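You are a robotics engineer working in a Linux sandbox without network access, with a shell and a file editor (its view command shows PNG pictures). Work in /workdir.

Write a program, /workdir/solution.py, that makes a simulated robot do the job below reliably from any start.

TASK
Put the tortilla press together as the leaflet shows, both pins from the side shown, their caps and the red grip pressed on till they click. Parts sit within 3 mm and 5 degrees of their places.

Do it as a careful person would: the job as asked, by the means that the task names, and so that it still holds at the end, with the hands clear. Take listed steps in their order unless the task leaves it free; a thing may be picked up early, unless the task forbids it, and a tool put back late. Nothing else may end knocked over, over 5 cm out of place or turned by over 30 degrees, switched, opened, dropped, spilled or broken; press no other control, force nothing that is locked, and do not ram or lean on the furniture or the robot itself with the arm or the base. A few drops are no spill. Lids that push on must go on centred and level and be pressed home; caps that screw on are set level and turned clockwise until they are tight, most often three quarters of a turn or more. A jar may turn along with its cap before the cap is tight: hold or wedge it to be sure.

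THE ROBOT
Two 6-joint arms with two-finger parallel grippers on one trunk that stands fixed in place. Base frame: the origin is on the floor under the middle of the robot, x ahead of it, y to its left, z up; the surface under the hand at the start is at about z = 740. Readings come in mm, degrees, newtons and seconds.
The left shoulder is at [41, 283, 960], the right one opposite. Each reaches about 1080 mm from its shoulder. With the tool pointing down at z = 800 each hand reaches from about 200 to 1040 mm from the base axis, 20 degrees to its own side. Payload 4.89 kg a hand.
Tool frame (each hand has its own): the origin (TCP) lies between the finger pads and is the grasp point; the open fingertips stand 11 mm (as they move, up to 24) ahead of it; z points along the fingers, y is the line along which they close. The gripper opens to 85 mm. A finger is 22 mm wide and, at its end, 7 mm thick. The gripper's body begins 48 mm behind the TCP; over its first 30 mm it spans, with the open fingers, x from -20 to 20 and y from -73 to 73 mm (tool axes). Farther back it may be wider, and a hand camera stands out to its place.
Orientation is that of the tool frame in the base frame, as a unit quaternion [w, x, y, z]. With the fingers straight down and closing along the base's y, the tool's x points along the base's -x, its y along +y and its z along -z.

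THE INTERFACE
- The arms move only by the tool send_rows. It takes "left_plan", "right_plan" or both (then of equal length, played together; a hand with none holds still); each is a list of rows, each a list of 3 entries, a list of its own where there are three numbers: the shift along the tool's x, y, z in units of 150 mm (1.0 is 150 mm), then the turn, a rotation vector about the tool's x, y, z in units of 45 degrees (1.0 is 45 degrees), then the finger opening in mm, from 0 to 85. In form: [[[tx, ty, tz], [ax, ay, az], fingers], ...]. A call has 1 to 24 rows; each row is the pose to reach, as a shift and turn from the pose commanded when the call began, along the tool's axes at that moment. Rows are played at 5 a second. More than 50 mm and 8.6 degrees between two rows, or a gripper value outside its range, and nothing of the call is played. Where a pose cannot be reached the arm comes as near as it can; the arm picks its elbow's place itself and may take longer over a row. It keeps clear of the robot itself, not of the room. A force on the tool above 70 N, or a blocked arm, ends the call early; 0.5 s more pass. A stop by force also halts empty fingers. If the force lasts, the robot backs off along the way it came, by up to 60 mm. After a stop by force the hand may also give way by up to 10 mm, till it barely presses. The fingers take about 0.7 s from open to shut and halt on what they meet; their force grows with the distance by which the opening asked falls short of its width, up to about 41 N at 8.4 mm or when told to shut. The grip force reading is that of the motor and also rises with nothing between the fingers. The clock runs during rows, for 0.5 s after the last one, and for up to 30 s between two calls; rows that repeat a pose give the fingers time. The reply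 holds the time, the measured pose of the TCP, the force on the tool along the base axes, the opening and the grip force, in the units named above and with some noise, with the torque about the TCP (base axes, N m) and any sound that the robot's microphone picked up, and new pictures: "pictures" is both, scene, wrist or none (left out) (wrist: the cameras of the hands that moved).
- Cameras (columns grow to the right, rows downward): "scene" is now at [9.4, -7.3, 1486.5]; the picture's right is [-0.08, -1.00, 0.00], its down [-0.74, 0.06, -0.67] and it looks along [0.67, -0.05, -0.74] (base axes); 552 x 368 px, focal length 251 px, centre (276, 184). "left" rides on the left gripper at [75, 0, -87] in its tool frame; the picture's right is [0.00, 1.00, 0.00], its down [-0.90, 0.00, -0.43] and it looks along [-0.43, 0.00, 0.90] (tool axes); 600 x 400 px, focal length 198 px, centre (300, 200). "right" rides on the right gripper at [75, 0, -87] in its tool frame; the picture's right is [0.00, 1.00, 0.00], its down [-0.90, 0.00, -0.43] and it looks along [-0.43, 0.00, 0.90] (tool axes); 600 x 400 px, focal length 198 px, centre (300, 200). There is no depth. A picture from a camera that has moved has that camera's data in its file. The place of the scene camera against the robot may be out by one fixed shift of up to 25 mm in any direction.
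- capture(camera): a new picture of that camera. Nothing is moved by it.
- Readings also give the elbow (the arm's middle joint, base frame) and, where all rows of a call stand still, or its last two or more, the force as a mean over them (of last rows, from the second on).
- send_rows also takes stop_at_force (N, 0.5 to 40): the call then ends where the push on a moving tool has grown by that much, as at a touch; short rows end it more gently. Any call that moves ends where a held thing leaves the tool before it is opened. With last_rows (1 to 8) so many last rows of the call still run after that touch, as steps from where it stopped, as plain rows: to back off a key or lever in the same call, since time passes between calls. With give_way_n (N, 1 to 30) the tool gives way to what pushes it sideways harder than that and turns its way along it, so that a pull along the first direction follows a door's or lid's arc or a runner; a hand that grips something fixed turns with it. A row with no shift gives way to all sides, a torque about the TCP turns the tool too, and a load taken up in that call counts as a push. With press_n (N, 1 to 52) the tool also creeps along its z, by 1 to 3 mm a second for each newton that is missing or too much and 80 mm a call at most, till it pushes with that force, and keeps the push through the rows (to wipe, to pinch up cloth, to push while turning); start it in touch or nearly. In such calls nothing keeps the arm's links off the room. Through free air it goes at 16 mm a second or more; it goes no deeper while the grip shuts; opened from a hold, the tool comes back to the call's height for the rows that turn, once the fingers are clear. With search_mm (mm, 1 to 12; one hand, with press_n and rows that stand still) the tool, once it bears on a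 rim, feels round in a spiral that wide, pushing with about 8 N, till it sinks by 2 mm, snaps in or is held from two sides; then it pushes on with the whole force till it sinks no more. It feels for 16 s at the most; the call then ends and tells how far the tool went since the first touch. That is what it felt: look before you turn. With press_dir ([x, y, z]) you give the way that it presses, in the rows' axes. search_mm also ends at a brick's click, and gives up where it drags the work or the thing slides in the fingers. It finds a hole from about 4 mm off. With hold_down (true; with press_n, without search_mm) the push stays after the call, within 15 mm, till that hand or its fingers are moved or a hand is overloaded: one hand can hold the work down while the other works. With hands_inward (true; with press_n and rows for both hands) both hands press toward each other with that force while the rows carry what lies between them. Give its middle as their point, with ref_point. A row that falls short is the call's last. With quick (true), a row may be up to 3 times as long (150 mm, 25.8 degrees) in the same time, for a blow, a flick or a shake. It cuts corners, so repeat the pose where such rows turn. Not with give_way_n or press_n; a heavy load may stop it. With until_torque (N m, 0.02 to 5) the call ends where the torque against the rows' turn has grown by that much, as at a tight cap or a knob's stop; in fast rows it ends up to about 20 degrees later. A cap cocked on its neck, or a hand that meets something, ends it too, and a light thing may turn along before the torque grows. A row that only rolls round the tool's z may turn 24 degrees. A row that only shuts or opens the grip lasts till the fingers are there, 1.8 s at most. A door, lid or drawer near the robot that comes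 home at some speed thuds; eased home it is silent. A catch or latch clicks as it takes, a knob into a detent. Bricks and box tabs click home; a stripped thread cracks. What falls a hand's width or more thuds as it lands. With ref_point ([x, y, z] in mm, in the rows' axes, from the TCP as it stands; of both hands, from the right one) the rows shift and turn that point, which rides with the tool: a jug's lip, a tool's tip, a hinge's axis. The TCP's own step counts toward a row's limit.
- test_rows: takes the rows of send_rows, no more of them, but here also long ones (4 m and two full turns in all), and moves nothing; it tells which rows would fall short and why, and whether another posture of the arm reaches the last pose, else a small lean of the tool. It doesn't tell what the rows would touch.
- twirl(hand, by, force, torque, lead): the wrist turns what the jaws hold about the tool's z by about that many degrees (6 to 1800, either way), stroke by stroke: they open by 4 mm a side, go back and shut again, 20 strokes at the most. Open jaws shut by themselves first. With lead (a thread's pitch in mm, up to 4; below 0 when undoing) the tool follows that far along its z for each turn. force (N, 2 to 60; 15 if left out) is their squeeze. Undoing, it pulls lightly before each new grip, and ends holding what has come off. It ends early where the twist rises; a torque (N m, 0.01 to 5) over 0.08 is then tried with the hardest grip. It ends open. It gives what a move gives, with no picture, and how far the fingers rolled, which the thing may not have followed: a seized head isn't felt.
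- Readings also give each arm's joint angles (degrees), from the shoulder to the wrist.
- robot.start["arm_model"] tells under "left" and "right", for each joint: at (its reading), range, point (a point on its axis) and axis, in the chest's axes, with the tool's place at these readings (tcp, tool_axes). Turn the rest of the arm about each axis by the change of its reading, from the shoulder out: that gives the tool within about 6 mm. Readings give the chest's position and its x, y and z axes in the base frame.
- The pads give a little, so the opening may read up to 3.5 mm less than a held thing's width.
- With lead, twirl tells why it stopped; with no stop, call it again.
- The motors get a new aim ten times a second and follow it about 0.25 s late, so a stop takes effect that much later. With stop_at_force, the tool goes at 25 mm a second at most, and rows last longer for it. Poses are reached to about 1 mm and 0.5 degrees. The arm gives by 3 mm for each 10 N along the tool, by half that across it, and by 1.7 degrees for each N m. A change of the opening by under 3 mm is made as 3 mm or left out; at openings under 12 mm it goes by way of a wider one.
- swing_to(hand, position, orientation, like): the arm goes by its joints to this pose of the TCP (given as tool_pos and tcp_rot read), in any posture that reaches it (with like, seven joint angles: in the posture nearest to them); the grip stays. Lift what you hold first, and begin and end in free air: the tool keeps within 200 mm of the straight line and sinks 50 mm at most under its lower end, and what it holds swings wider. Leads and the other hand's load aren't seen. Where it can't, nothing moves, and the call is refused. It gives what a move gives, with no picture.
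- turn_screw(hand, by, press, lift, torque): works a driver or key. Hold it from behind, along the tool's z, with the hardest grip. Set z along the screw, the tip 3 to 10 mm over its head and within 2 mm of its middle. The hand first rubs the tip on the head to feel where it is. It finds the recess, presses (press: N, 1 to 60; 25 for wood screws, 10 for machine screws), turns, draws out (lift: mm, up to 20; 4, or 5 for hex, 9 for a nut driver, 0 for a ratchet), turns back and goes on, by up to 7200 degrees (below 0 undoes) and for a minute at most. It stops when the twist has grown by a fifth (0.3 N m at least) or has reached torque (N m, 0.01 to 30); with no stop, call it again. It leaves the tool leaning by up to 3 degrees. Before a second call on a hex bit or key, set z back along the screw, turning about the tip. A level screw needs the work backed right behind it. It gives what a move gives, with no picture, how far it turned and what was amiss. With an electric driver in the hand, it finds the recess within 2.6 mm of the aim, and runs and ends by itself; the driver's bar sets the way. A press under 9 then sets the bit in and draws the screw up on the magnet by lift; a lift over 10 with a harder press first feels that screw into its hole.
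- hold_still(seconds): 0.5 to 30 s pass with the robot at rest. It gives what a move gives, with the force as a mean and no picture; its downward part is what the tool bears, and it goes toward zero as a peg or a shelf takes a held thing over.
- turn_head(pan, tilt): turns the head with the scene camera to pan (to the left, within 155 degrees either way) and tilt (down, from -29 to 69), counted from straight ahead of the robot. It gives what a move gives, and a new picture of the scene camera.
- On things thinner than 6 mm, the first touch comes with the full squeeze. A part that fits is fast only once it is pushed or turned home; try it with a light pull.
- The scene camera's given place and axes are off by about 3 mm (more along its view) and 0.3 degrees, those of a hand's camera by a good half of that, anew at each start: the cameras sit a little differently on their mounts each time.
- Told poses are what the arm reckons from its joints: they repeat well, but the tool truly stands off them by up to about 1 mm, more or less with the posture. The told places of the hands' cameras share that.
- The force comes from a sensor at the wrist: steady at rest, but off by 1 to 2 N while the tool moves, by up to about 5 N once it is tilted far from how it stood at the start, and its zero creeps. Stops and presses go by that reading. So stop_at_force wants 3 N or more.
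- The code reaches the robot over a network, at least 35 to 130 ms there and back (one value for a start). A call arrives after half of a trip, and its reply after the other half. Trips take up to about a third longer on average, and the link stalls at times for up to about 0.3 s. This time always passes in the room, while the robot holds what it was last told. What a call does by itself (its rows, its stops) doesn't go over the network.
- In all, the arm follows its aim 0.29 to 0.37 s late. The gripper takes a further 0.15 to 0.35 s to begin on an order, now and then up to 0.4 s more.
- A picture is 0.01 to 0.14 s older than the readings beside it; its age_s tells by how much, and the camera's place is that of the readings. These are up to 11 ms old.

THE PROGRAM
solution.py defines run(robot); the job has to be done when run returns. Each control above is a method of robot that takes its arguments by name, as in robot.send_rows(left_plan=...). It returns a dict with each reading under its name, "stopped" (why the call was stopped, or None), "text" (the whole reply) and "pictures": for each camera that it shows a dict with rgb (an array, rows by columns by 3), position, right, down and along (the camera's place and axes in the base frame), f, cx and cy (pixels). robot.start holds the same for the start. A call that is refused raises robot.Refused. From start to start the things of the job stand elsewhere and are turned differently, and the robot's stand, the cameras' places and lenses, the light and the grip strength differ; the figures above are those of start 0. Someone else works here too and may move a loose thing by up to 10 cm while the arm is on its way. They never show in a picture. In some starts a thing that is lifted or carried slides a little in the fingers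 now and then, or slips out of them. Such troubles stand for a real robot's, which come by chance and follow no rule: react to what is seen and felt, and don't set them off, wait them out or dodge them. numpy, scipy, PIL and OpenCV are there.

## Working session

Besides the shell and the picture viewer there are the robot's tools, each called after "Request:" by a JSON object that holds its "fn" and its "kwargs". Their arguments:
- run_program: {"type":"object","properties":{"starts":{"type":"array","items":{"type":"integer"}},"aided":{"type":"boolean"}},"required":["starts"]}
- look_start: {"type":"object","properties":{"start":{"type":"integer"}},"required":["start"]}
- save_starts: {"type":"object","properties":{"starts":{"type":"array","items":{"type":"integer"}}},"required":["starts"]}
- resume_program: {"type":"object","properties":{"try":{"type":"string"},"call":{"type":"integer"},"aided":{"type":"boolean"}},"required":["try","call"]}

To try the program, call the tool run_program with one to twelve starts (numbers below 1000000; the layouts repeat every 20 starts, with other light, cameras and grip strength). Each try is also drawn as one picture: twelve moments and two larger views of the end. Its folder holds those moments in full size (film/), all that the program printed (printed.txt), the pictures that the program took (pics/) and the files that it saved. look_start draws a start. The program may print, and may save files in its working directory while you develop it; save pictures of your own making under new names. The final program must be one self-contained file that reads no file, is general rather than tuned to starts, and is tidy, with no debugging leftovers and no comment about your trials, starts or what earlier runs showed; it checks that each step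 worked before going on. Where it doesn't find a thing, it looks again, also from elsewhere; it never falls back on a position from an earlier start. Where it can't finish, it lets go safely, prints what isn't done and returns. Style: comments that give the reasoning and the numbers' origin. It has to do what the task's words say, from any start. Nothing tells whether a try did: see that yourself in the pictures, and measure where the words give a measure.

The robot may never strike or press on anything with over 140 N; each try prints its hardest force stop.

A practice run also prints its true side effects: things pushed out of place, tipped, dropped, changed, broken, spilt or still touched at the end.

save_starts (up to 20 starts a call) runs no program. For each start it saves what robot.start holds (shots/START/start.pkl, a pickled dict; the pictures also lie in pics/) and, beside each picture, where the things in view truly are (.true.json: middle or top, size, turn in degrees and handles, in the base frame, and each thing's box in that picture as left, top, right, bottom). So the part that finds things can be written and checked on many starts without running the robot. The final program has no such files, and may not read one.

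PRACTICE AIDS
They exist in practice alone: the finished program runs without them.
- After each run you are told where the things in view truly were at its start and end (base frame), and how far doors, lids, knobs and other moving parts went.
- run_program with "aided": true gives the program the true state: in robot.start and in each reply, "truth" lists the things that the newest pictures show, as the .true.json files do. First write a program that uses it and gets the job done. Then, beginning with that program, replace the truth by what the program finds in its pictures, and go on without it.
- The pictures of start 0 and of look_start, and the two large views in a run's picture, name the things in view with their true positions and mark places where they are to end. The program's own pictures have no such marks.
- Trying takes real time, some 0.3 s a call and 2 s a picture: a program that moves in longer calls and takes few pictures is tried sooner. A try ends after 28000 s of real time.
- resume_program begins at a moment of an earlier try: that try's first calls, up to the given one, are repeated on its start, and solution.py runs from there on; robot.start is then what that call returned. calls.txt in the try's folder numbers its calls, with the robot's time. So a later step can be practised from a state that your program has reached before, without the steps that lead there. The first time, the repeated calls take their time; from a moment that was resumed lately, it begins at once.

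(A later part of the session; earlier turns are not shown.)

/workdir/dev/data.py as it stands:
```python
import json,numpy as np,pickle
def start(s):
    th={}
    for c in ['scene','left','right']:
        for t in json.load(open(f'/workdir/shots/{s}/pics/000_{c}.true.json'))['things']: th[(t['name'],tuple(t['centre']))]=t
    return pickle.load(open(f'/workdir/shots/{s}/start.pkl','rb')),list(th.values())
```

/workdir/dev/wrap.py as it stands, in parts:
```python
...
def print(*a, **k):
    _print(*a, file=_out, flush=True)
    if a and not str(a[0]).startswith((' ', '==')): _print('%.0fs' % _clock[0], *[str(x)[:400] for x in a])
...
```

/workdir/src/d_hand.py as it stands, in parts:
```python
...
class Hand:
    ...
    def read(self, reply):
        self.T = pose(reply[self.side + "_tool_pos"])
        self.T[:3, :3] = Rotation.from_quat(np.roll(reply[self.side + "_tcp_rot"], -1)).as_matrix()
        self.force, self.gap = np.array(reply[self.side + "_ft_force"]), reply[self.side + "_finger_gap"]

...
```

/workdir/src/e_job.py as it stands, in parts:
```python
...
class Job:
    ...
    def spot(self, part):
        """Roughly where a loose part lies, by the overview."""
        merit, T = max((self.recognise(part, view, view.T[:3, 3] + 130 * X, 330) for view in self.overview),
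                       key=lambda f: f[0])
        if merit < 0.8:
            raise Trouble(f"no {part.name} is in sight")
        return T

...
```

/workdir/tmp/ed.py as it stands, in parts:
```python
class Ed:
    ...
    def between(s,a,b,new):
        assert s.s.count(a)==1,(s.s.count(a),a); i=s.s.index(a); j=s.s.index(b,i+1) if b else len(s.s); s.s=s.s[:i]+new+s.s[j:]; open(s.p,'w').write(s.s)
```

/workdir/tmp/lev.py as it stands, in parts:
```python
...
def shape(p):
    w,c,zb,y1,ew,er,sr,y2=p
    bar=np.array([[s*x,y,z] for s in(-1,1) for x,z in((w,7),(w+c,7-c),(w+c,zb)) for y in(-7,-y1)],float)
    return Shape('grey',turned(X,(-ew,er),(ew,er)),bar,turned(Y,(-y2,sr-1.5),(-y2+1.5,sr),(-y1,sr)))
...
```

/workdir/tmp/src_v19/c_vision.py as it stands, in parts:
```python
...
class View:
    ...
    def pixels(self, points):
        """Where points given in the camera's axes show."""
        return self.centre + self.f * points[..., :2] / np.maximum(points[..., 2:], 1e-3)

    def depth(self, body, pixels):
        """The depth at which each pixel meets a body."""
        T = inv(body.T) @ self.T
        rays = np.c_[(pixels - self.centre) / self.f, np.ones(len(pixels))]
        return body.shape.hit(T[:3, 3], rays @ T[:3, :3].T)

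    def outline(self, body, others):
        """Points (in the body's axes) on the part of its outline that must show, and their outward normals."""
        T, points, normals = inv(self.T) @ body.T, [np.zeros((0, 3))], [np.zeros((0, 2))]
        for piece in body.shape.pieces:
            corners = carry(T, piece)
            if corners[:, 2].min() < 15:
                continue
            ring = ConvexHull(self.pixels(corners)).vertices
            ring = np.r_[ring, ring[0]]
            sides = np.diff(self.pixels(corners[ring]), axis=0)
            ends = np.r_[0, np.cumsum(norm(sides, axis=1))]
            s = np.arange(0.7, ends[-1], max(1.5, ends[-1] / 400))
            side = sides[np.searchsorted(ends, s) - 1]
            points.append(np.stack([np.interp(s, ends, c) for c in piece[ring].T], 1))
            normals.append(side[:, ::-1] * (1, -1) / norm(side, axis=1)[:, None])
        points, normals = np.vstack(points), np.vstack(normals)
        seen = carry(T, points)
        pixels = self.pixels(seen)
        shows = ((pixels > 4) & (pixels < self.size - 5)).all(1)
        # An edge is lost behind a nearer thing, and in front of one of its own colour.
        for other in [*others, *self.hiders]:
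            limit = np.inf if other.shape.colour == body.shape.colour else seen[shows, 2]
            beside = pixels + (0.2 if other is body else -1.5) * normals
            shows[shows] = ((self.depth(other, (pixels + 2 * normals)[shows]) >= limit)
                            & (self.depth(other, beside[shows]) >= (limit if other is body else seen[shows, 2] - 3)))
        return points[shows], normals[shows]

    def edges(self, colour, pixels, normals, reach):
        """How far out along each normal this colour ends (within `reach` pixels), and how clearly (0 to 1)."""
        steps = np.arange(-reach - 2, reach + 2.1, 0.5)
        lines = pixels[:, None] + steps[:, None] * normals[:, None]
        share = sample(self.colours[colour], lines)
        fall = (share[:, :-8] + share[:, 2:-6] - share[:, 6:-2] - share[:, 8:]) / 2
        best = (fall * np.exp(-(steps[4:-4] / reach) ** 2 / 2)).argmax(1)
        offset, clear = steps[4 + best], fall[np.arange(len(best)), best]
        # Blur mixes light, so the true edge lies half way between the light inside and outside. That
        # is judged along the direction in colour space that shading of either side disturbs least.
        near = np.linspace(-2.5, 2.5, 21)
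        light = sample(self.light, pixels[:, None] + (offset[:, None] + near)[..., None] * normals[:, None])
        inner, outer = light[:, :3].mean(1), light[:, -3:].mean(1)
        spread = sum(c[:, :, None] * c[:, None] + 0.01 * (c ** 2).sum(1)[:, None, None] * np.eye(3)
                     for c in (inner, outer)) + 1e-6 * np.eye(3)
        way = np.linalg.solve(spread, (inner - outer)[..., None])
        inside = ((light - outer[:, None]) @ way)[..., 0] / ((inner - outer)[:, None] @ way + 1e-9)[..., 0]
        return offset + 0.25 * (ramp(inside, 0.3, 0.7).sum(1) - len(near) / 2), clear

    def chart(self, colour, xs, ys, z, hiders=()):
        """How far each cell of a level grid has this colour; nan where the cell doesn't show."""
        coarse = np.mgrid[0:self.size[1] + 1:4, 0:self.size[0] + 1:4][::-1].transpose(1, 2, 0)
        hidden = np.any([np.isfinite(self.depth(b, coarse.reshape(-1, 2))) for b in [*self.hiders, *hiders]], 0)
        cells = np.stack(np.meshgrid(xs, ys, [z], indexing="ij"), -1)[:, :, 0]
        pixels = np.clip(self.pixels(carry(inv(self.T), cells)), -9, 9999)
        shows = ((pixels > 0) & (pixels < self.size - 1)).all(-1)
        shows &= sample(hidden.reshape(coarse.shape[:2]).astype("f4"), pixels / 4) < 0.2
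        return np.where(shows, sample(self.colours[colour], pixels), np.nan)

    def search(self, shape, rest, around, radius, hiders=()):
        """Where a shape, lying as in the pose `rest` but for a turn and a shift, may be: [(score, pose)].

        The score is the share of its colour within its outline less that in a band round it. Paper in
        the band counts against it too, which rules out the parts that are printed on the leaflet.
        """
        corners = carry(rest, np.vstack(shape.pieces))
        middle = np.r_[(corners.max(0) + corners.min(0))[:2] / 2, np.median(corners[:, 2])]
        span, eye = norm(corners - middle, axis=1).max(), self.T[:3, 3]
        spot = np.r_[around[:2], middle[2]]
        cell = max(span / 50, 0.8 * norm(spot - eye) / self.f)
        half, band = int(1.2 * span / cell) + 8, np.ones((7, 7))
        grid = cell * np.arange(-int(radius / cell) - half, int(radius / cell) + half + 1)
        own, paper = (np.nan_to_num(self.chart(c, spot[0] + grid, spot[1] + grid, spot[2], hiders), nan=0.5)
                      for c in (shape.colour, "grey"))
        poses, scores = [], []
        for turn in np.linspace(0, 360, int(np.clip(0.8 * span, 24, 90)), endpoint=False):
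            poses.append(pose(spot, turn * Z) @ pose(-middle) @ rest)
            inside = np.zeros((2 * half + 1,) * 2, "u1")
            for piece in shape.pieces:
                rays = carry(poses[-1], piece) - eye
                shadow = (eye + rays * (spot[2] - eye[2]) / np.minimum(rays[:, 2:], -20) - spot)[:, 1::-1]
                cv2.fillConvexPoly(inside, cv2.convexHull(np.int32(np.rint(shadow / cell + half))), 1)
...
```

```bash
cd /workdir && cat dev/wrap.py dev/drops.py dev/rp.py dev/chk.py tmp/show.py tmp/sh.py tmp/episodes.py tmp/ed.py; ls runs | tail -40
```

```text
# ---- development wrapper (not part of the final program)
import pickle, sys, traceback, time
np.set_printoptions(precision=1, suppress=True, linewidth=200)
_out = open('log.txt', 'w'); _print = print
def print(*a, **k):
    _print(*a, file=_out, flush=True)
    if a and not str(a[0]).startswith((' ', '==')): _print('%.0fs' % _clock[0], *[str(x)[:400] for x in a])
_n = [0]; _truth = {}; _clock = [0]; _calls = [0]
_KEY = {id(BASE): ('press base', [0, 1, 34]), id(PLATE): ('press plate', [0, -13, 13.5]), id(LEVER): ('press lever', [0, -102.5, 0]),
        id(PIN): ('hinge pin', [-19, 0, 0]), id(CAP): ('pin cap', [0, 0, 0]), id(GRIP): ('lever grip', [0, 0, 0])}
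class _Robot:
    def __init__(s, r): s.r = r; s.start = r.start; s.Refused = r.Refused
    def capture(s, camera):
        r = s.r.capture(camera=camera); _n[0] += 1; _calls[0] += 1
        p = r['pictures'][camera]; p['n'] = _n[0]; p['truth'] = r.get('truth') or []
        cv2.imwrite('v%03d.png' % _n[0], p['rgb'][..., ::-1])
        return r
    def send_rows(s, **k):
        _calls[0] += 1
        r = s.r.send_rows(**k); _clock[0] = r['clock']
        extra = [l for l in r['text'].split('\n') if not l.startswith(('left_', 'right_', 'chest', 'head pan', 'clock', 'stopped in row')) and 'joints allow' not in l and 'mean' not in l]
        who = sys._getframe(2).f_code.co_name
        if who == 'feel' and not r['stopped'] and not extra:
            L = sys._getframe(2).f_locals; h = L['self']; f = np.array(r[h.side + '_ft_force']) - L['rest']; w = L['way']
            _feel.append('%.0f(%.0f %.0f %.0f)' % (L['left'], -f @ w, f @ np.cross(Z, w), f[2]) if norm(f) > 2 else '.')
        elif r['stopped'] or extra or k.get('stop_at_force') or who in ('grip', 'press_home'):
            print('   %.0fs #%d' % (r['clock'], _calls[0]), sys._getframe(3).f_code.co_name if who in ('move', 'grip') else who, *['%s %s F %s gap %s' % (h[0], np.array(r[h + '_tool_pos']), np.array(r[h + '_ft_force']), r[h + '_finger_gap']) for h in ('left', 'right') if h + '_plan' in k],
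                  'TOUCH' if r['stopped'] and 'as was asked;' in r['stopped'] else (r['stopped'] or ''), extra or '')
        return r
_feel = []; _hf = Hand.feel
def _hfeel(s, goal):
    _feel.clear(); r = None
    try: r = _hf(s, goal); return r
    finally: print('  feel', ''.join(x if x == '.' else ' ' + x + ' ' for x in _feel), 'short', r and round(r, 1), 'aside', (s.T - goal)[:3, 3])
Hand.feel = _hfeel
_vinit = View.__init__
def _v(s, picture, *a, **k):
    _vinit(s, picture, *a, **k); s.n = picture.get('n'); s.truth = picture.get('truth', [])
    _views[s.n] = [s.n, s.T, s.play, [(_sh(h), h.T) for h in s.hiders], s.f, s.truth]
View.__init__ = _v; _views = {}
def _cmp(b, views):
    if id(b.shape) not in _KEY: return ''
    name, c0 = _KEY[id(b.shape)]; c = carry(b.T, c0)
    ts = [t for v in views for t in v.truth if t['name'] == name]
    if not ts: return '%s %.2f at %s' % (name.split()[-1], b.match, c) + (' h %.1f' % heading(b.T) if b.shape is BASE else '')
    t = min(ts[::-1], key=lambda t: norm(c - t['centre']))
    return '%s %.2f e %s %.1f t%d' % (name.split()[-1], b.match, c - t['centre'], wrap(heading(b.T) - t['yaw']), t['tilt'])
_fit = fit; _log = []
def _sh(b): return _KEY[id(b.shape)][0] if id(b.shape) in _KEY else (b.shape.colour, b.shape.pieces)
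def fit(bodies, views, reach=8):
    rec = dict(who=[sys._getframe(i).f_code.co_name for i in (1, 2)], reach=reach, bodies=[[_sh(b), b.T, b.play] for b in bodies],
               on=[bodies.index(b.on) if b.on in bodies else None for b in bodies], views=[[v.n, v.T, v.play, None, v.f] for v in views])
    _fit(bodies, views, reach)
    rec['after'] = [(b.T, b.match) for b in bodies]; rec['vafter'] = [v.T for v in views]; _log.append(rec)
    if rec['who'][0] in ('inspect', 'find_base', 'find') or rec['who'][0] == 'sight' and reach == 5:
        print('  fit', len(_log) - 1, rec['who'][0], [v.n for v in views], ' | '.join(_cmp(b, views) for b in bodies))
_refine = Job.refine
def _r(s, part, guess, views, turns):
    k = len(_log); b = _refine(s, part, guess, views, turns)
    if sys._getframe(1).f_code.co_name != 'recognise':
        print('  refine', k, [v.n for v in views], _cmp(b, views), np.array([100 * r['after'][0][1] for r in _log[k:]]).astype(int))
    return b
Job.refine = _r
_rec = Job.recognise
def _rc(s, part, view, around, radius):
    m, T = _rec(s, part, view, around, radius)
    if radius < 200 or m > .6: print('  recognise', view.n, '%.2f' % m, '' if T is None else _cmp(Body(part.shape, T), [view]))
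    return m, T
Job.recognise = _rc
_sight = Job.sight
def _s(s, hand, *a, **k):
    r = _sight(s, hand, *a, **k); print('  slid', twist(hand.held @ hand.part.grasp), 'gap', hand.gap); return r
Job.sight = _s
_cal = Hand.find_mount
def _c(s):
    r = _cal(s); print('  mount', s.side, '%.2f' % r[0], r[1][:3, 3]); return r
Hand.find_mount = _c
_wp = Job.work_place
def _w(s):
    r = _wp(s); print('  work place', r, 'from', s.base[:3, 3], heading(s.base)); return r
Job.work_place = _w
_ns = Job.next_step
def _nx(s):
    r = _ns(s); print('  off', *['%s %s' % (n, s.off(n)) for n in s.mounted])
    print('==', r and (r[0].__name__, r[1]), '%.0fs #%d cpu %.0f' % (_clock[0], _calls[0], time.process_time())); return r
Job.next_step = _nx
_run = run
def run(robot):
    try: _run(_Robot(robot))
    except Exception: print(traceback.format_exc()[-380:])
    finally: pickle.dump(dict(fits=_log, views=_views), open('fits.pkl', 'wb'))

# ---- development only: open the fingers on the way, to practise picking dropped parts up again
_rng = [None]; _dropped = {}; _play0 = play; _jobs = []
_ji = Job.__init__
def _jinit(s, robot):
    _ji(s, robot); _jobs.append(s); _rng[0] = np.random.default_rng(int(robot.start['pictures']['left']['rgb'].sum()))
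Job.__init__ = _jinit
def play(paths, touch=None):
    hand, path = next(iter(paths.items())); name = _jobs[0].handled
    if hand.part and len(path) > 8 and name not in _dropped:
        _dropped[name] = _rng[0].random() < _P.get(hand.part.name, .6)
        if _dropped[name]:
            k = int(_rng[0].integers(1, len(path) - 1))
            _play0({hand: path[:k]}); hand.opening, hand.part = hand.gap + 14, None
            _play0({hand: path[k:k + 4]}); print('  DROP', name, 'row', k, 'of', len(path), hand.T[:3, 3])
            hand.grip(0)
            raise Trouble('[test] dropped the ' + name)
    return _play0(paths, touch)
_P = {}
# replay of recorded fits: exec after vt.py
SH={'press base':BASE,'press plate':PLATE,'press lever':LEVER,'hinge pin':PIN,'pin cap':CAP,'lever grip':GRIP}
C0={'press base':[0,1,34],'press plate':[0,-13,13.5],'press lever':[0,-102.5,0],'hinge pin':[-19,0,0],'pin cap':[0,0,0],'lever grip':[0,0,0]}
def rundir(r):
    return glob.glob('/workdir/runs/%03d_*'%r)[0] if isinstance(r,int) else '/workdir/runs/%03d_start%s'%(int(r.split('.')[0]),r.split('.')[1])
_F={}
def rec(r):
    if r not in _F: _F[r]=pickle.load(open(rundir(r)+'/fits.pkl','rb'))
    return _F[r]
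def fits(r): return rec(r)['fits']
def shp(s): return SH[s] if isinstance(s,str) else Shape(s[0],*s[1])
def pic(r,n,f): return dict(rgb=cv2.imread(rundir(r)+'/v%03d.png'%n)[...,::-1].copy(),f=f,cx=300.,cy=200.)
def view(r,n,T=None):
    n,T0,play,hid,f,truth=rec(r)['views'][n]
    v=View(pic(r,n,f),T0 if T is None else T,[Body(shp(s),H) for s,H in hid],play); v.n=n; v.truth=truth; return v
def load(r,k,after=False):
    e=fits(r)[k]
    views=[view(r,w[0],e['vafter'][i] if after else w[1]) for i,w in enumerate(e['views'])]
    bodies=[Body(shp(s),e['after'][i][0] if after else T,play) for i,(s,T,play) in enumerate(e['bodies'])]
    for b,(s,_,_),o in zip(bodies,e['bodies'],e['on']): b.name=s; b.on=None if o is None else bodies[o]
    return bodies,views
def err(b,views):
    c=carry(b.T,C0[b.name]); ts=[t for v in views for t in v.truth if t['name']==b.name]
    if not ts: return np.full(3,np.nan),None
    t=min(ts[::-1],key=lambda t:norm(c-t['centre'])); return c-t['centre'],t
# judge runs from the last truth in their views (aided runs), and sum up the log
import sys,glob,re,pickle,numpy as np
for d in sorted(glob.glob('/workdir/runs/%03d_*'%int(sys.argv[1])),key=lambda d:int(d.split('start')[1])):
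    L=open(d+'/log.txt').read()
    steps=re.findall(r"== \('(\w+)', ['\"](.*?)['\"]\)",L)
    feels=re.findall(r'feel.*short (\S+)',L)
    slid=[np.array(x.split(),float) for x in re.findall(r'slid \[(.*?)\]',L)]
    print(d.split('_')[1],'steps',len(steps),'legs',L.split("== ")[0].count('let_go'),'feel',' '.join(feels),'| slid',' '.join('(%.0f %.0f %.0f)'%(s[0],s[2],s[4]) for s in slid if abs(s[0])>4 or abs(s[2])>6 or abs(s[4])>7))
exec(open('/workdir/dev/vt.py').read()); exec(open('/workdir/dev/rp.py').read())
# usage: show.py out cols size run.start:fit[:full][:raw][:x,y,h] ...
out,cols,size=sys.argv[1],int(sys.argv[2]),int(sys.argv[3]);T=[]
for a in sys.argv[4:]:
    p=a.split(':');b,v=load(p[0],int(p[1]),True)
    crops=[np.array(eval(q),float) for q in p[2:] if ',' in q]
    for i,w in enumerate(v):
        crop=np.array((0,-100,600,500)) if 'full' in p else None
        if crops: c=crops[min(i,len(crops)-1)];crop=np.r_[c[:2]-c[2],c[:2]+c[2]]
        im=draw(w,[] if 'raw' in p else b,crop=crop,size=size)
        im=cv2.resize(im,(size,size));cv2.putText(im,':'.join(p[:2])+' v%d'%w.n,(4,14),0,.45,(255,255,255));T.append(im)
sheet(T,out,cols)
import cv2,numpy as np,sys
# usage: sh.py cols scale run.start:n,n,...
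ims=[]
for a in sys.argv[3:]:
    r,ns=a.split(':'); r,s=r.split('.')
    for n in ns.split(','):
        i=cv2.imread('/workdir/runs/%03d_start%s/v%03d.png'%(int(r),s,int(n))); i=cv2.resize(i,None,fx=float(sys.argv[2]),fy=float(sys.argv[2]),interpolation=cv2.INTER_AREA if float(sys.argv[2])<1 else cv2.INTER_CUBIC)
        cv2.putText(i,'%s.%s v%s'%(r,s,n),(4,14),0,.5,(255,255,255)); ims.append(i)
c=int(sys.argv[1]); ims+=[ims[0]*0]*(-len(ims)%c)
cv2.imwrite('/workdir/tmp/a.png',np.vstack([np.hstack(ims[i:i+c]) for i in range(0,len(ims),c)]))
# list the find episodes of runs: (run, part name, view A, hover views)
exec(open("/workdir/dev/vt.py").read()); exec(open("/workdir/src/d_hand.py").read()); exec(open("/workdir/src/e_job.py").read()); exec(open("/workdir/dev/rp.py").read())
import re
def episodes(pat):
    out=[]
    for d in sorted(glob.glob('/workdir/runs/%s_*'%pat)):
        r='%d.%s'%(int(d.split('/')[-1][:3]),d.split('start')[1])
        if not glob.glob(d+'/fits.pkl'): continue
        F=fits(r); V=rec(r)['views']; last=None; seen=set()
        for k,e in enumerate(F):
            if e['who'][0]=='inspect': last=k
            if e['who'][0]=='refine' and last is not None and isinstance(e['bodies'][0][0],str) and e['bodies'][0][0]!='press base':
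                ns=[w[0] for w in e['views']]; z=V[ns[0]][1][2,3]
                if 960<z<1000:
                    key=ns[0]
                    if key not in seen: seen.add(key); out.append(dict(r=r,name=e['bodies'][0][0],views=ns,insp=last,k=k))
                    elif len(ns)>len(out[-1]['views']): out[-1]['views']=ns
    return out
if __name__=='__main__' and len(sys.argv)>1:
    prev=None
    for ep in episodes(sys.argv[1]):
        V=rec(ep['r'])['views']; cam=V[ep['views'][0]][1][:3,3]
        ts=[t for t in V[ep['views'][0]][5] if t['name']==ep['name']]
        if not ts: continue
        t=min(ts,key=lambda t:norm(np.array(t['centre'][:2])-cam[:2]-(75,0)))
        key=(ep['r'],tuple(t['centre']))
        nominal={'press plate':753,'press lever':762,'hinge pin':755,'pin cap':748,'lever grip':752}[ep['name']]
        if (abs(t['centre'][2]-nominal)>1 or t['tilt'] not in (0,90)) and key!=prev: print(ep,t['centre'],t['yaw'],t['tilt'])
        prev=key
class Ed:
    def __init__(s,p): s.p='/workdir/src/'+p; s.s=open(s.p).read()
    def __call__(s,a,b):
        assert s.s.count(a)==1,(s.s.count(a),a); s.s=s.s.replace(a,b); open(s.p,'w').write(s.s)
    def between(s,a,b,new):
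        assert s.s.count(a)==1,(s.s.count(a),a); i=s.s.index(a); j=s.s.index(b,i+1) if b else len(s.s); s.s=s.s[:i]+new+s.s[j:]; open(s.p,'w').write(s.s)
013_start3
013_start4
013_start5
013_start7
014_start1
014_start4
015_start3
016_start7
017_start1
017_start2
017_start7
017_start9
018_start7
019_start26
019_start28
019_start30
019_start31
019_start32
019_start33
019_start34
019_start35
019_start36
019_start37
019_start38
019_start39
020_start36
021_start26
022_start26
023_start40
023_start41
023_start42
023_start43
023_start44
023_start45
023_start46
023_start47
023_start48
023_start49
023_start50
023_start51
```

```bash
cd /workdir && cat dev/vt.py && python tmp/sh.py 3 1 23.44:88,89,90 23.49:73,74,75 23.40:63,64 19.31:57 && ls tmp
```

```text
import sys,pickle,json,glob
sys.path.insert(0,'/workdir/dev')
from data import start
for f in('a_geo','b_shapes','c_vision'): exec(compile(open(f'/workdir/src/{f}.py').read(),f,'exec'))
np.set_printoptions(precision=2,suppress=True,linewidth=170)
def told(p):
    T=np.eye(4);T[:3,:3]=Rotation.from_matrix(np.stack([p['right'],p['down'],p['along']],1)).as_matrix();T[:3,3]=p['position'];return T
def toolpose(r,side):
    q=r[side+'_tcp_rot'];T=pose(r[side+'_tool_pos']);T[:3,:3]=Rotation.from_quat(q[1:]+q[:1]).as_matrix();return T
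def draw(view,bodies,crop=None,sc=4,size=None,gam=.5,chan=None):
    im=(np.clip(view.light*[.16,.17,.09]*1.5,0,1)**(gam*.8)*255).astype('u1') if chan is None else np.dstack([(view.colours[chan]*255).astype('u1')]*3)
    pts=[]
    for b in bodies:
        P,N=view.outline(b,bodies)
        if len(P)==0: continue
        uv=view.pixels(carry(inv(view.T)@b.T,P));o,c=view.edges(b.shape.colour,uv,N,2);pts.append((uv,N,o,c))
    if crop is None:
        A=np.vstack([p[0] for p in pts]) if pts else np.array([[0,0],[600,400]]);c=(A.max(0)+A.min(0))/2;h=(A.max(0)-A.min(0)).max()/2+8;crop=(c[0]-h,c[1]-h,c[0]+h,c[1]+h)
    if size: sc=size/(crop[2]-crop[0])
    M=np.array([[sc,0,-crop[0]*sc],[0,sc,-crop[1]*sc]],'f4')
    im=cv2.warpAffine(im,M,(int(round((crop[2]-crop[0])*sc)),int(round((crop[3]-crop[1])*sc))),flags=cv2.INTER_CUBIC)
    for uv,N,o,c in pts:
        for q,oo,cc in zip((uv-crop[:2])*sc,o,c):
            cv2.circle(im,(int(q[0]*8),int(q[1]*8)),9,(0,255,255) if abs(oo)<.7 and cc>.25 else (255,0,255) if cc>.25 else (255,0,0),-1,cv2.LINE_AA,3)
    return im
def sheet(T,out,cols=4):
    T=list(T)
    while len(T)%cols:T.append(T[0]*0)
    cv2.imwrite(out,np.vstack([np.hstack(T[i:i+cols]) for i in range(0,len(T),cols)])[...,::-1])
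a.png
b.png
camv.py
clr.py
col.py
cover.py
ed.py
episodes.py
ev.py
exp.py
feat.py
inhand.py
leaf.py
lev.py
m0.png
m1.png
mont.py
o.png
pin.py
resight.py
sh.py
show.py
sights.txt
src_v1
src_v19
st.py
t1.py
t2.py
t3.py
t4.py
t5.py
```

View /workdir/tmp/a.png

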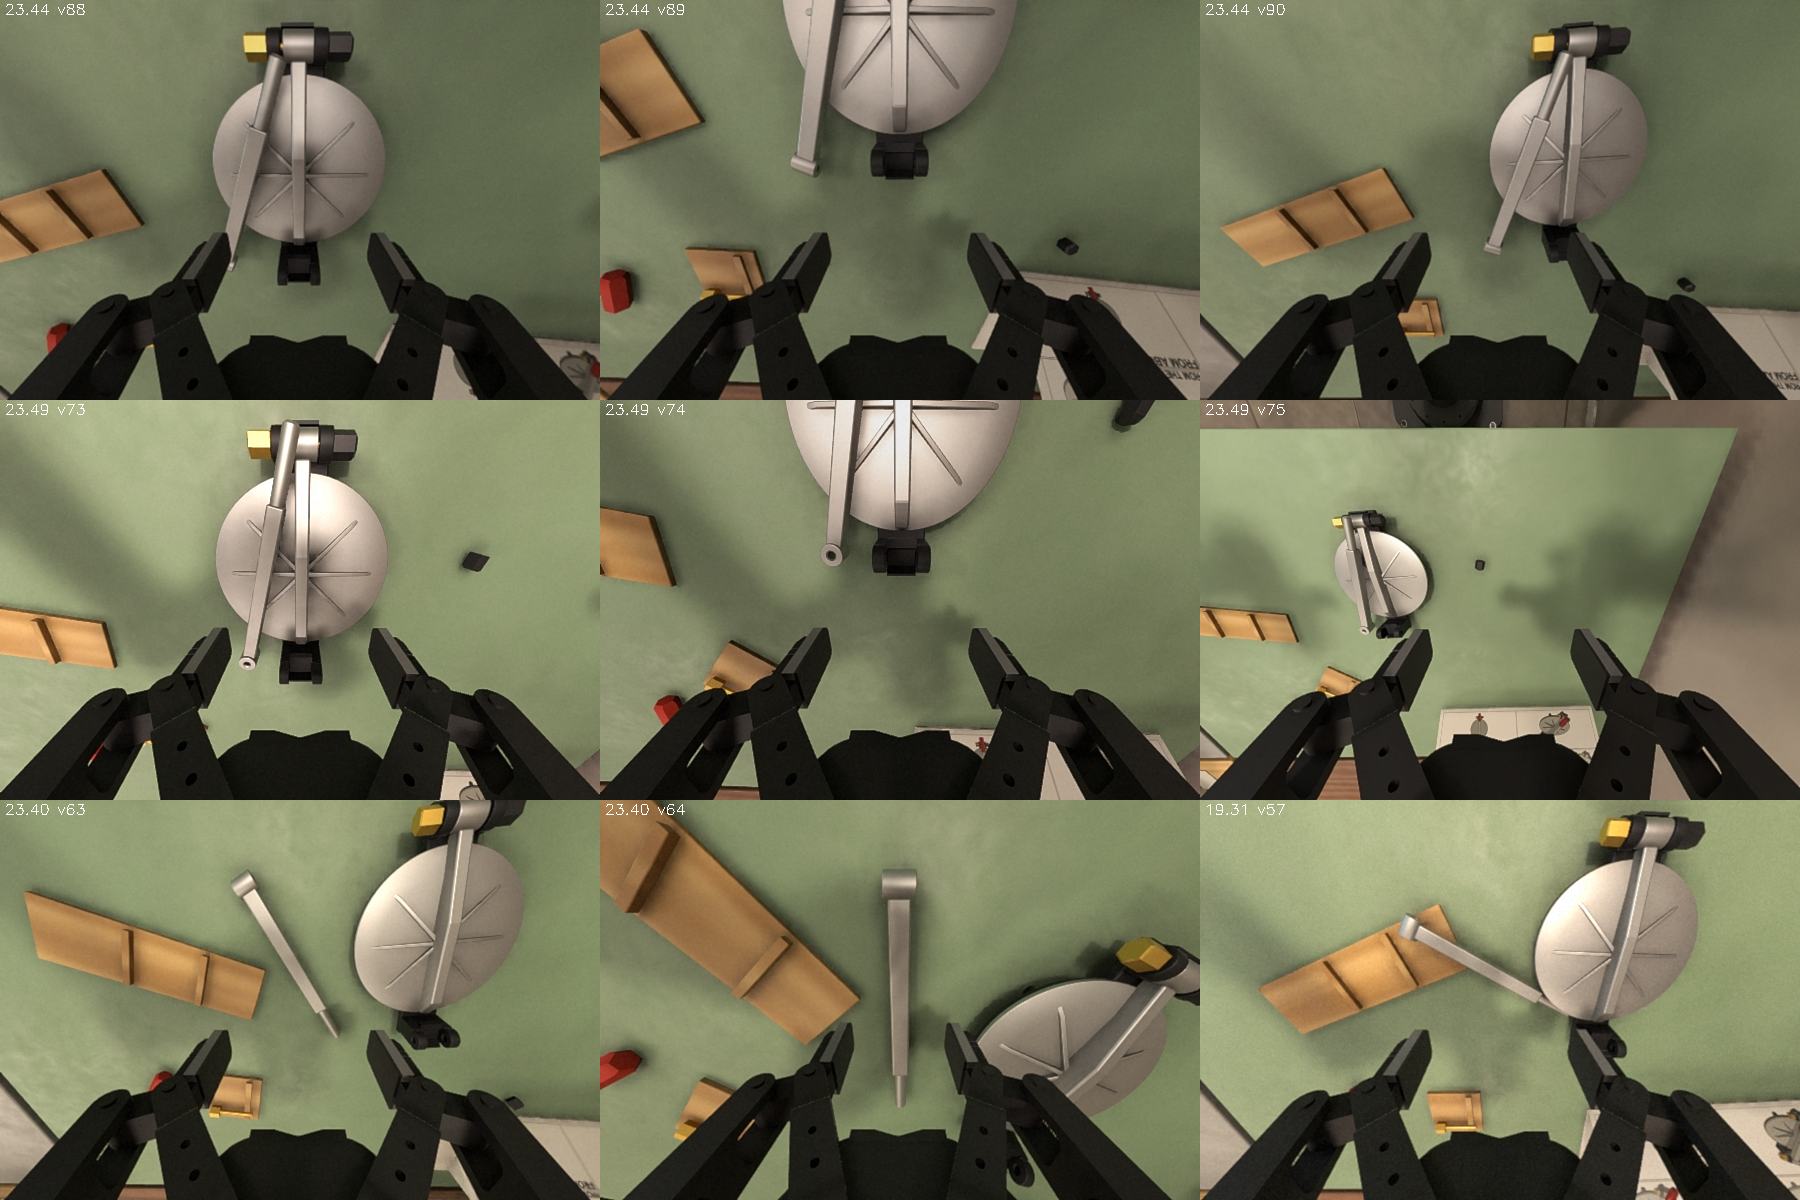

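```bash
cd /workdir && cat > tmp/ms.py <<'E'
import re,glob,collections,numpy as np
R=collections.defaultdict(list);M=collections.defaultdict(list)
for f in glob.glob('/workdir/runs/019_*/log.txt')+glob.glob('/workdir/runs/017_*/log.txt'):
    L=open(f).read().split('\n')
    for i,l in enumerate(L):
        m=re.match(r'  refine \d+ \[\d+, \d+\] (\w+) ([\d.]+) e',l)
        if m:
            R[m[1]].append(float(m[2]))
            m2=re.match(r'  recognise \d+ ([\d.]+)',L[i-1])
            if m2: M[m[1]].append(float(m2[1]))
for k in R: print(k,np.sort(R[k]),'\n   ',np.sort(M[k]))
E
python tmp/ms.py; python tmp/episodes.py 023 | cut -c1-170
```

```text
plate [0.82 0.86 0.86 0.87 0.88 0.89 0.91 0.91 0.91 0.91 0.91 0.91 0.92 0.93
 0.94 0.96] 
    [1.67 1.78 1.79 1.8  1.82 1.82 1.84 1.84 1.85 1.85 1.86 1.86 1.86 1.86
 1.88 1.89]
pin [0.58 0.61 0.64 0.67 0.7  0.71 0.73 0.73 0.74 0.75 0.75 0.75 0.75 0.75
 0.75 0.76 0.76 0.76 0.77 0.77 0.77 0.78 0.78 0.79 0.79 0.79 0.79 0.8
 0.8  0.81 0.81 0.82 0.82 0.83 0.84 0.84 0.85 0.85 0.92] 
    [1.07 1.08 1.09 1.09 1.11 1.11 1.12 1.14 1.16 1.18 1.18 1.18 1.21 1.25
 1.25 1.25 1.27 1.28 1.29 1.3  1.3  1.3  1.31 1.32 1.34 1.35 1.35 1.36
 1.36 1.37 1.38 1.39 1.39 1.43 1.43 1.43 1.45 1.45 1.5 ]
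cap [0.52 0.58 0.64 0.82 0.83 0.84 0.86 0.87 0.88 0.88 0.88 0.88 0.89 0.9
 0.91 0.91 0.92 0.92 0.92 0.92 0.95 0.96 0.96 0.96 0.97 0.98 0.98 0.98
 0.98 0.98 0.98 0.99 0.99 0.99 0.99 0.99 0.99] 
    [1.49 1.49 1.51 1.52 1.52 1.52 1.53 1.53 1.53 1.53 1.54 1.54 1.54 1.54
 1.54 1.54 1.54 1.54 1.55 1.55 1.55 1.55 1.55 1.55 1.55 1.56 1.56 1.56
 1.56 1.56 1.57 1.57 1.58 1.59 1.59 1.59 1.63]
lever [0.73 0.77 0.79 0.81 0.82 0.83 0.83 0.83 0.85 0.85 0.85 0.85 0.85 0.86
 0.86 0.87 0.88 0.89 0.89] 
    [1.53 1.55 1.55 1.55 1.57 1.58 1.6  1.6  1.61 1.61 1.61 1.62 1.64 1.64
 1.64 1.67 1.69 1.72 1.73]
grip [0.96 0.97 0.98 0.98 0.99 0.99 0.99 0.99 0.99 0.99 0.99 0.99 0.99 0.99
 0.99 0.99 0.99 0.99 0.99 0.99 0.99 0.99] 
    [1.83 1.83 1.84 1.84 1.84 1.84 1.85 1.85 1.85 1.85 1.86 1.86 1.86 1.87
 1.87 1.87 1.87 1.87 1.88 1.89 1.89 1.89]
{'r': '23.40', 'name': 'press lever', 'views': [63, 64], 'insp': 168, 'k': 177} [585.0, -149.0, 748.0] 120.0 91
{'r': '23.40', 'name': 'hinge pin', 'views': [76, 77], 'insp': 204, 'k': 213} [679.0, -133.0, 746.0] 70.0 95
{'r': '23.41', 'name': 'press plate', 'views': [34, 35], 'insp': 40, 'k': 53} [620.0, 101.0, 767.0] 0.0 8
{'r': '23.43', 'name': 'hinge pin', 'views': [95, 96], 'insp': 195, 'k': 204} [776.0, -193.0, 746.0] -68.0 95
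{'r': '23.43', 'name': 'lever grip', 'views': [137], 'insp': 301, 'k': 306} [413.0, 2.0, 773.0] 114.0 142
{'r': '23.43', 'name': 'lever grip', 'views': [188], 'insp': 399, 'k': 404} [492.0, -64.0, 796.0] 78.0 99
{'r': '23.44', 'name': 'press plate', 'views': [31, 32], 'insp': 38, 'k': 47} [503.0, 37.0, 776.0] -124.0 0
{'r': '23.44', 'name': 'press lever', 'views': [90], 'insp': 227, 'k': 236} [538.0, -73.0, 778.0] -107.0 84
{'r': '23.45', 'name': 'press plate', 'views': [34], 'insp': 46, 'k': 59} [549.0, -14.0, 799.0] -95.0 15
{'r': '23.46', 'name': 'press plate', 'views': [42, 43], 'insp': 60, 'k': 73} [559.0, 154.0, 771.0] -121.0 12
{'r': '23.47', 'name': 'hinge pin', 'views': [70, 71], 'insp': 217, 'k': 224} [658.0, -80.0, 746.0] 68.0 95
{'r': '23.47', 'name': 'lever grip', 'views': [96, 97], 'insp': 283, 'k': 286} [470.0, -216.0, 759.0] -106.0 90
{'r': '23.47', 'name': 'lever grip', 'views': [108], 'insp': 298, 'k': 303} [363.0, -7.0, 774.0] -115.0 145
{'r': '23.47', 'name': 'lever grip', 'views': [139], 'insp': 350, 'k': 355} [460.0, -20.0, 795.0] 178.0 105
{'r': '23.47', 'name': 'lever grip', 'views': [158], 'insp': 387, 'k': 392} [534.0, -73.0, 795.0] 176.0 105
{'r': '23.48', 'name': 'press plate', 'views': [46, 47], 'insp': 62, 'k': 77} [517.0, 104.0, 773.0] -67.0 13
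{'r': '23.48', 'name': 'press plate', 'views': [68, 69], 'insp': 115, 'k': 128} [492.0, 98.0, 767.0] -82.0 10
{'r': '23.49', 'name': 'hinge pin', 'views': [45, 46], 'insp': 88, 'k': 107} [806.0, -124.0, 746.0] -82.0 95
{'r': '23.50', 'name': 'press plate', 'views': [38, 39], 'insp': 48, 'k': 61} [643.0, 131.0, 767.0] -67.0 8
{'r': '23.51', 'name': 'press plate', 'views': [24, 25], 'insp': 30, 'k': 43} [565.0, 147.0, 767.0] -131.0 11
```

```bash
cd /workdir && grep -n "DROP\|Looking\|==\|Not done\|put tog" runs/023_start40/log.txt | cut -c1-150; grep -n "hand_over\|tip_over" runs/023_*/log.txt | cut -c1-200 | head -20
```

```text
16:== ('lay_in', 'plate') 112s #60 cpu 5
23:  DROP plate row 1 of 18 [693.9 192.  855.5]
24:Looking again: [test] dropped the plate.
27:== ('lay_in', 'plate') 161s #88 cpu 7
39:== ('slide_on', "plate's pin") 193s #107 cpu 9
51:== ('slide_on', "plate's cap") 281s #153 cpu 12
60:  DROP plate's cap row 6 of 19 [596.9 217.7 854.9]
61:Looking again: [test] dropped the plate's cap.
64:== ('slide_on', "plate's cap") 348s #183 cpu 15
78:== ('press_home', "plate's cap") 405s #211 cpu 22
84:== ('centre', 'plate') 442s #227 cpu 22
88:== ('lay_in', 'lever') 460s #238 cpu 22
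97:  DROP lever row 18 of 41 [ 573.4 -141.1  855.6]
98:Looking again: [test] dropped the lever.
101:== ('lay_in', 'lever') 513s #266 cpu 25
114:== ('slide_on', "lever's pin") 551s #286 cpu 28
121:  DROP lever's pin row 9 of 14 [ 669.1 -109.5  824.3]
122:Looking again: [test] dropped the lever's pin.
127:== ('slide_on', "lever's pin") 614s #316 cpu 32
141:== ('slide_on', "lever's cap") 700s #361 cpu 36
151:  DROP lever's cap row 5 of 12 [642.9  65.8 853.3]
152:Looking again: [test] dropped the lever's cap.
155:== ('slide_on', "lever's cap") 767s #391 cpu 42
169:== ('press_home', "lever's cap") 831s #420 cpu 50
175:== ('slide_on', 'grip') 869s #437 cpu 51
187:== ('press_home', 'grip') 948s #480 cpu 54
193:== None 989s #501 cpu 54
194:The press is put together.
```

```bash
cd /workdir && rm -rf tmp/src_v23 && cp -r src tmp/src_v23 && cat > /tmp/e1.py <<'E'
exec(open('/workdir/tmp/ed.py').read())
e=Ed('c_vision.py')
e.between('''    def outline(self, body, others):''','''        T, points, normals =''','''    def nearest(self, bodies, pixels, colour):
        """The depth at which each pixel first meets one of the bodies, and whether that has this colour."""
        depths = np.array([np.full(len(pixels), np.inf)] + [self.depth(body, pixels) for body in bodies])
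        return depths.min(0), np.array([False] + [body.shape.colour == colour for body in bodies])[depths.argmin(0)]

    def outline(self, body, others):
        """Points (in the body's axes) on the part of its outline that must show, and their outward normals."""
''')
e.between('''        # An edge is lost behind a nearer thing''','''    def edges(''','''        points, normals, pixels, depth = points[shows], normals[shows], pixels[shows], seen[shows, 2]
        # An edge is lost behind a nearer thing, and in front of one of its own colour.
        others = [other for other in [*others, *self.hiders] if other is not body]
        behind, alike = self.nearest([body, *others], pixels + 2 * normals, body.shape.colour)
        shows = (~alike & (behind >= depth) & np.isinf(self.depth(body, pixels + 0.2 * normals))
                 & (self.nearest(others, pixels - 1.5 * normals, None)[0] >= depth - 3))
        return points[shows], normals[shows]

''')
e.between('''    def chart(self''','''        cells = np.stack''','''    def chart(self, colour, xs, ys, z, known):
        """How far each cell of a level grid has this colour; nan where a gripper hides it, or a known body of it."""
        coarse = np.mgrid[0:self.size[1] + 1:4, 0:self.size[0] + 1:4][::-1].transpose(1, 2, 0)
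        hidden = (np.isfinite(self.nearest(self.hiders, coarse.reshape(-1, 2), None)[0])
                  | self.nearest(known, coarse.reshape(-1, 2), colour)[1])
''')
e('def search(self, shape, rest, around, radius, hiders=()):','def search(self, shape, rest, around, radius, known):')
e('''        own, paper = (np.nan_to_num(self.chart(c, spot[0] + grid, spot[1] + grid, spot[2], hiders), nan=0.5)
                      for c in (shape.colour, "grey"))''','''        own, paper = (np.nan_to_num(self.chart(colour, spot[0] + grid, spot[1] + grid, spot[2], known), nan=unseen)
                      for colour, unseen in ((shape.colour, 0.5), ("grey", 0)))''')
E
python /tmp/e1.py; cat tmp/resight.py; head -c 1500 tmp/sights.txt
```

```text
exec(open("/workdir/dev/vt.py").read()); exec(open("/workdir/src/d_hand.py").read()); exec(open("/workdir/src/e_job.py").read()); exec(open("/workdir/dev/rp.py").read())
import types,re
P={'press plate':THE_PLATE,'press lever':THE_LEVER,'hinge pin':THE_PIN,'pin cap':THE_CAP,'lever grip':THE_GRIP}
out=collections.defaultdict(list)
for d in sorted(glob.glob('/workdir/runs/%s_*'%sys.argv[1])):
    r='%d.%s'%(int(d.split('/')[-1][:3]),d.split('start')[1])
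    F=fits(r); V=rec(r)['views']; gaps=[float(x) for x in re.findall(r'slid .* gap (\S+)',open(d+'/log.txt').read())]
    for k,e in enumerate(F):
        if e['who'][0]=='sight' and e['reach']==5 and e['bodies'][0][0] in sys.argv[2]:
            name=e['bodies'][0][0]; part=P[name]; n=e['views'][0][0]
            bodies,views=load(r,k)
            T=V[n][3][0][1]; pd=V[n][3][0][0][1][0]; gap=2*np.abs(pd[:,1]).min()
            hand=types.SimpleNamespace(T=T,part=part,held=inv(part.grasp),gap=gap,look=lambda:views[0],other=types.SimpleNamespace(look=lambda p:views[1]))
            job=Job.__new__(Job); job.press=lambda:{('base' if i==0 else i):b for i,b in enumerate(bodies[1:])}
            try: job.sight(hand,len(views)>1)
            except Trouble as t: print(r,k,t); continue
            B=T@hand.held; c=carry(B,C0[name]); ts=[t for t in V[n][5] if t['name']==name]
            if not ts: continue
            t=min(ts,key=lambda t:norm(c-t['centre']))
            nom=carry(inv(part.grasp),C0[name]); tr=carry(inv(T),t['centre'])-nom; me=carry(inv(T),c)-nom
            sl=twist(hand.held@part.grasp)
            out[name].append((me-tr,'%s:%d true x%5.1f z%5.1f tilt%4d | meas x%5.1f z%5.1f pitch %5.1f'%(r,k,tr[0],tr[2],t['tilt'],me[0],me[2],sl[4])))
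for n,l in out.items():
    E=np.array([x[0] for x in l]); print(n,len(l),'mean',E.mean(0),'sd',E.std(0)); print(*[x[1] for x in l if np.abs(x[0]-E.mean(0)).max()>2],sep='\n')
26 63 plate 0.91 e [0.9 0.6 1.2] -0.2 t1 B0.84[ 0.2 0.5 -0.2] S[ 0.3 0. 6.3 0.1 -1.1 0.1]
26 65 plate 0.90 e [0.3 0.3 0.5] 0.1 t1 B0.84[ 0.3 0.7 -0.2] S[ 0.2 -0. 6.3 -0.1 -0.4 0. ]
26 87 pin 0.80 e [ 0.6 -0.7 0.5] 173.3 t107 B0.46[-0.1 -0.8 0.6] S[ 6.4 0.1 1.2 -0.1 -17.2 0.3]
26 143 cap 0.44 e [ 0.4 -0.8 -1.1] 42.8 t90 B0.37[ 1.5 -1.7 -0.1] S[-4.9 0.1 0.7 0. 13.6 -0. ]
26 183 cap 0.63 e [-0. -0.5 -0.4] 89.7 t90 B0.39[ 0.8 -1.8 -0. ] S[-0.8 0.5 -0.8 -0. 1.7 0.7]
26 208 lever 0.77 e [-1. -0.2 0.6] -0.1 t90 B0.64[-0.5 0.2 0. ] S[-0.6 0.4 0.3 0. 1. -0.1]
26 222 pin 0.90 e [ 0.7 -0.2 -0.5] -98.3 t91 B0.54[ 0.4 1. -0.6] S[ 0.4 0. -0. -0.2 -1. 0.1]
28 59 plate 0.90 e [ 0.8 -0.2 1.1] 0.2 t0 B0.87[ 0.6 -0.6 -0.2] S[-0. -0.4 -0.2 -0.2 0.5 0. ]
28 61 plate 0.90 e [ 1.5 -0.8 0.2] -0.4 t0 B0.85[ 0.9 -0.4 -0.3] S[-0.1 -0.4 -0.2 -0.2 0.8 0. ]
28 90 pin 0.69 e [ 0.8 -0.1 -0.8] 95.8 t91 B0.53[-0.3 -0.5 -0.9] S[ 0.4 0.1 0.3 0.1 -0.9 0.3]
28 154 cap 0.57 e [ 0.6 -0.6 -0.6] 85.4 t91 B0.40[ 1.7 -2.3 0. ] S[ 1.4 1.2 -2.2 0.3 -9.2 3.4]
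28 201 lever 0.39 e [ 2.8 -0.8 -7. ] -14.5 t90 B0.65[-0.3 -0.1 -0.3] S[ 2. 0.7 6.3 0. 0.1 -0.3]
28 229 pin 0.69 e [ 1.3 -0.4 -0.3] 95.6 t91 B0.37[ 0.1 -0.8 -0.4] S[-0.1 0. 0.7 -0.1 -0.9 0.3]
28 239 pin 0.68 e [ 1.3 -0.2 -0.6] 93.9 t91 B0.39[ 0.3 -0.6 -0.5] S[ 0. 0.1 0.7 0.2 -1.5 0.4]
28 249 pin 0.70 e [ 1.7 -0.8 -0.5] 99.0 t92 B0.40[ 0.3 -0.6 -0.5] S[ 0.4 0.1 0.7 0.2 -2.8 0.5]
28 254 pin 0.81 e [0.9 0.4 0.3] 95.5 t93 B0.43[ 0.3 -0.5 -0.4] S[ 2.2 1. -3.5 0.1 -6.4 -0.5
```

```bash
cd /workdir && (time python tmp/resight.py 019 "press plate,press lever,hinge pin,pin cap,lever grip") > tmp/new.txt 2>&1 & 
cd /workdir && sed 's#/workdir/src/#/workdir/tmp/src_v23/#g; s#dev/vt.py#tmp/vt23.py#' tmp/resight.py > tmp/resight23.py && sed 's#/workdir/src/#/workdir/tmp/src_v23/#g' dev/vt.py > tmp/vt23.py && (time python tmp/resight23.py 019 "press plate,press lever,hinge pin,pin cap,lever grip") > tmp/old.txt 2>&1; sleep 20; cat tmp/old.txt; echo; cat tmp/new.txt
```

```text
19.31 148 the lever does not lie in the fingers as it should
19.31 150 the lever does not lie in the fingers as it should
press plate 14 mean [-0.7   0.01 -0.5 ] sd [0.39 0.4  0.66]

hinge pin 31 mean [-1.22  0.09  0.36] sd [0.72 0.41 0.73]
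19.39:243 true x  2.8 z -1.8 tilt  90 | meas x  0.2 z  0.5 pitch  -0.1
pin cap 26 mean [-1.05 -0.02  0.59] sd [0.64 0.48 0.6 ]
19.39:186 true x  2.6 z -1.1 tilt  90 | meas x -0.4 z  1.6 pitch   0.0
press lever 13 mean [-0.3   0.46 -0.49] sd [1.23 0.35 2.73]
19.28:201 true x -0.7 z -0.7 tilt  90 | meas x  2.0 z  6.1 pitch   0.0
19.30:180 true x  0.8 z  1.0 tilt  90 | meas x -0.6 z -1.7 pitch  -0.0
19.31:216 true x -0.2 z -3.2 tilt  92 | meas x -2.0 z -7.3 pitch   1.1
19.39:219 true x  0.4 z -2.0 tilt  89 | meas x  0.9 z  0.8 pitch   1.3
lever grip 18 mean [-0.66 -0.08  0.58] sd [0.47 0.24 0.64]


real	2m19.209s
user	2m20.700s
sys	0m0.385s
```

```bash
cd /workdir && sleep 100; cat tmp/new.txt
```

```text
19.31 148 the lever does not lie in the fingers as it should
19.31 150 the lever does not lie in the fingers as it should
press plate 14 mean [-0.7   0.01 -0.5 ] sd [0.39 0.4  0.66]

hinge pin 31 mean [-1.22  0.09  0.36] sd [0.72 0.41 0.73]
19.39:243 true x  2.8 z -1.8 tilt  90 | meas x  0.2 z  0.5 pitch  -0.1
pin cap 26 mean [-1.05 -0.02  0.59] sd [0.64 0.48 0.6 ]
19.39:186 true x  2.6 z -1.1 tilt  90 | meas x -0.4 z  1.6 pitch   0.0
press lever 13 mean [-0.21  0.5   0.  ] sd [1.03 0.37 2.  ]
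19.28:201 true x -0.7 z -0.7 tilt  90 | meas x  1.5 z  3.2 pitch   0.2
19.30:180 true x  0.8 z  1.0 tilt  90 | meas x -0.5 z -1.2 pitch   0.4
19.31:146 true x  0.6 z  4.6 tilt  90 | meas x  0.1 z  2.4 pitch   0.2
19.38:159 true x  1.0 z  5.8 tilt  90 | meas x  0.1 z  3.7 pitch   0.6
19.39:219 true x  0.4 z -2.0 tilt  89 | meas x  0.9 z  0.9 pitch   1.3
lever grip 18 mean [-0.66 -0.08  0.58] sd [0.47 0.24 0.64]


real	2m53.803s
user	2m59.680s
sys	0m0.307s
```

```bash
cd /workdir && diff -rq src tmp/src_v23; sed -n 36,75p src/c_vision.py; grep -n "def chart" -A12 src/c_vision.py
```

```text
Files src/c_vision.py and tmp/src_v23/c_vision.py differ
            "brass": ramp(b, -0.45, -1.1) * ramp(a, 2.2, 1.7),
            "red": ramp(a, 1.2, 2.2),
            "any": 1 - ramp(np.hypot(a, b), 0.4, 0.15) * ramp(level, -1.9, -1.1)}

    def pixels(self, points):
        """Where points given in the camera's axes show."""
        return self.centre + self.f * points[..., :2] / np.maximum(points[..., 2:], 1e-3)

    def depth(self, body, pixels):
        """The depth at which each pixel meets a body."""
        T = inv(body.T) @ self.T
        rays = np.c_[(pixels - self.centre) / self.f, np.ones(len(pixels))]
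        return body.shape.hit(T[:3, 3], rays @ T[:3, :3].T)

    def nearest(self, bodies, pixels, colour):
        """The depth at which each pixel first meets one of the bodies, and whether that has this colour."""
        depths = np.array([np.full(len(pixels), np.inf)] + [self.depth(body, pixels) for body in bodies])
        return depths.min(0), np.array([False] + [body.shape.colour == colour for body in bodies])[depths.argmin(0)]

    def outline(self, body, others):
        """Points (in the body's axes) on the part of its outline that must show, and their outward normals."""
        T, points, normals = inv(self.T) @ body.T, [np.zeros((0, 3))], [np.zeros((0, 2))]
        for piece in body.shape.pieces:
            corners = carry(T, piece)
            if corners[:, 2].min() < 15:
                continue
            ring = ConvexHull(self.pixels(corners)).vertices
            ring = np.r_[ring, ring[0]]
            sides = np.diff(self.pixels(corners[ring]), axis=0)
            ends = np.r_[0, np.cumsum(norm(sides, axis=1))]
            s = np.arange(0.7, ends[-1], max(1.5, ends[-1] / 400))
            side = sides[np.searchsorted(ends, s) - 1]
            points.append(np.stack([np.interp(s, ends, c) for c in piece[ring].T], 1))
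            normals.append(side[:, ::-1] * (1, -1) / norm(side, axis=1)[:, None])
        points, normals = np.vstack(points), np.vstack(normals)
        seen = carry(T, points)
        pixels = self.pixels(seen)
        shows = ((pixels > 4) & (pixels < self.size - 5)).all(1)
        points, normals, pixels, depth = points[shows], normals[shows], pixels[shows], seen[shows, 2]
        # An edge is lost behind a nearer thing, and in front of one of its own colour.
101:    def chart(self, colour, xs, ys, z, known):
102-        """How far each cell of a level grid has this colour; nan where a gripper hides it, or a known body of it."""
103-        coarse = np.mgrid[0:self.size[1] + 1:4, 0:self.size[0] + 1:4][::-1].transpose(1, 2, 0)
104-        hidden = (np.isfinite(self.nearest(self.hiders, coarse.reshape(-1, 2), None)[0])
105-                  | self.nearest(known, coarse.reshape(-1, 2), colour)[1])
106-        cells = np.stack(np.meshgrid(xs, ys, [z], indexing="ij"), -1)[:, :, 0]
107-        pixels = np.clip(self.pixels(carry(inv(self.T), cells)), -9, 9999)
108-        shows = ((pixels > 0) & (pixels < self.size - 1)).all(-1)
109-        shows &= sample(hidden.reshape(coarse.shape[:2]).astype("f4"), pixels / 4) < 0.2
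110-        return np.where(shows, sample(self.colours[colour], pixels), np.nan)
111-
112-    def search(self, shape, rest, around, radius, known):
113-        """Where a shape, lying as in the pose `rest` but for a turn and a shift, may be: [(score, pose)].
```

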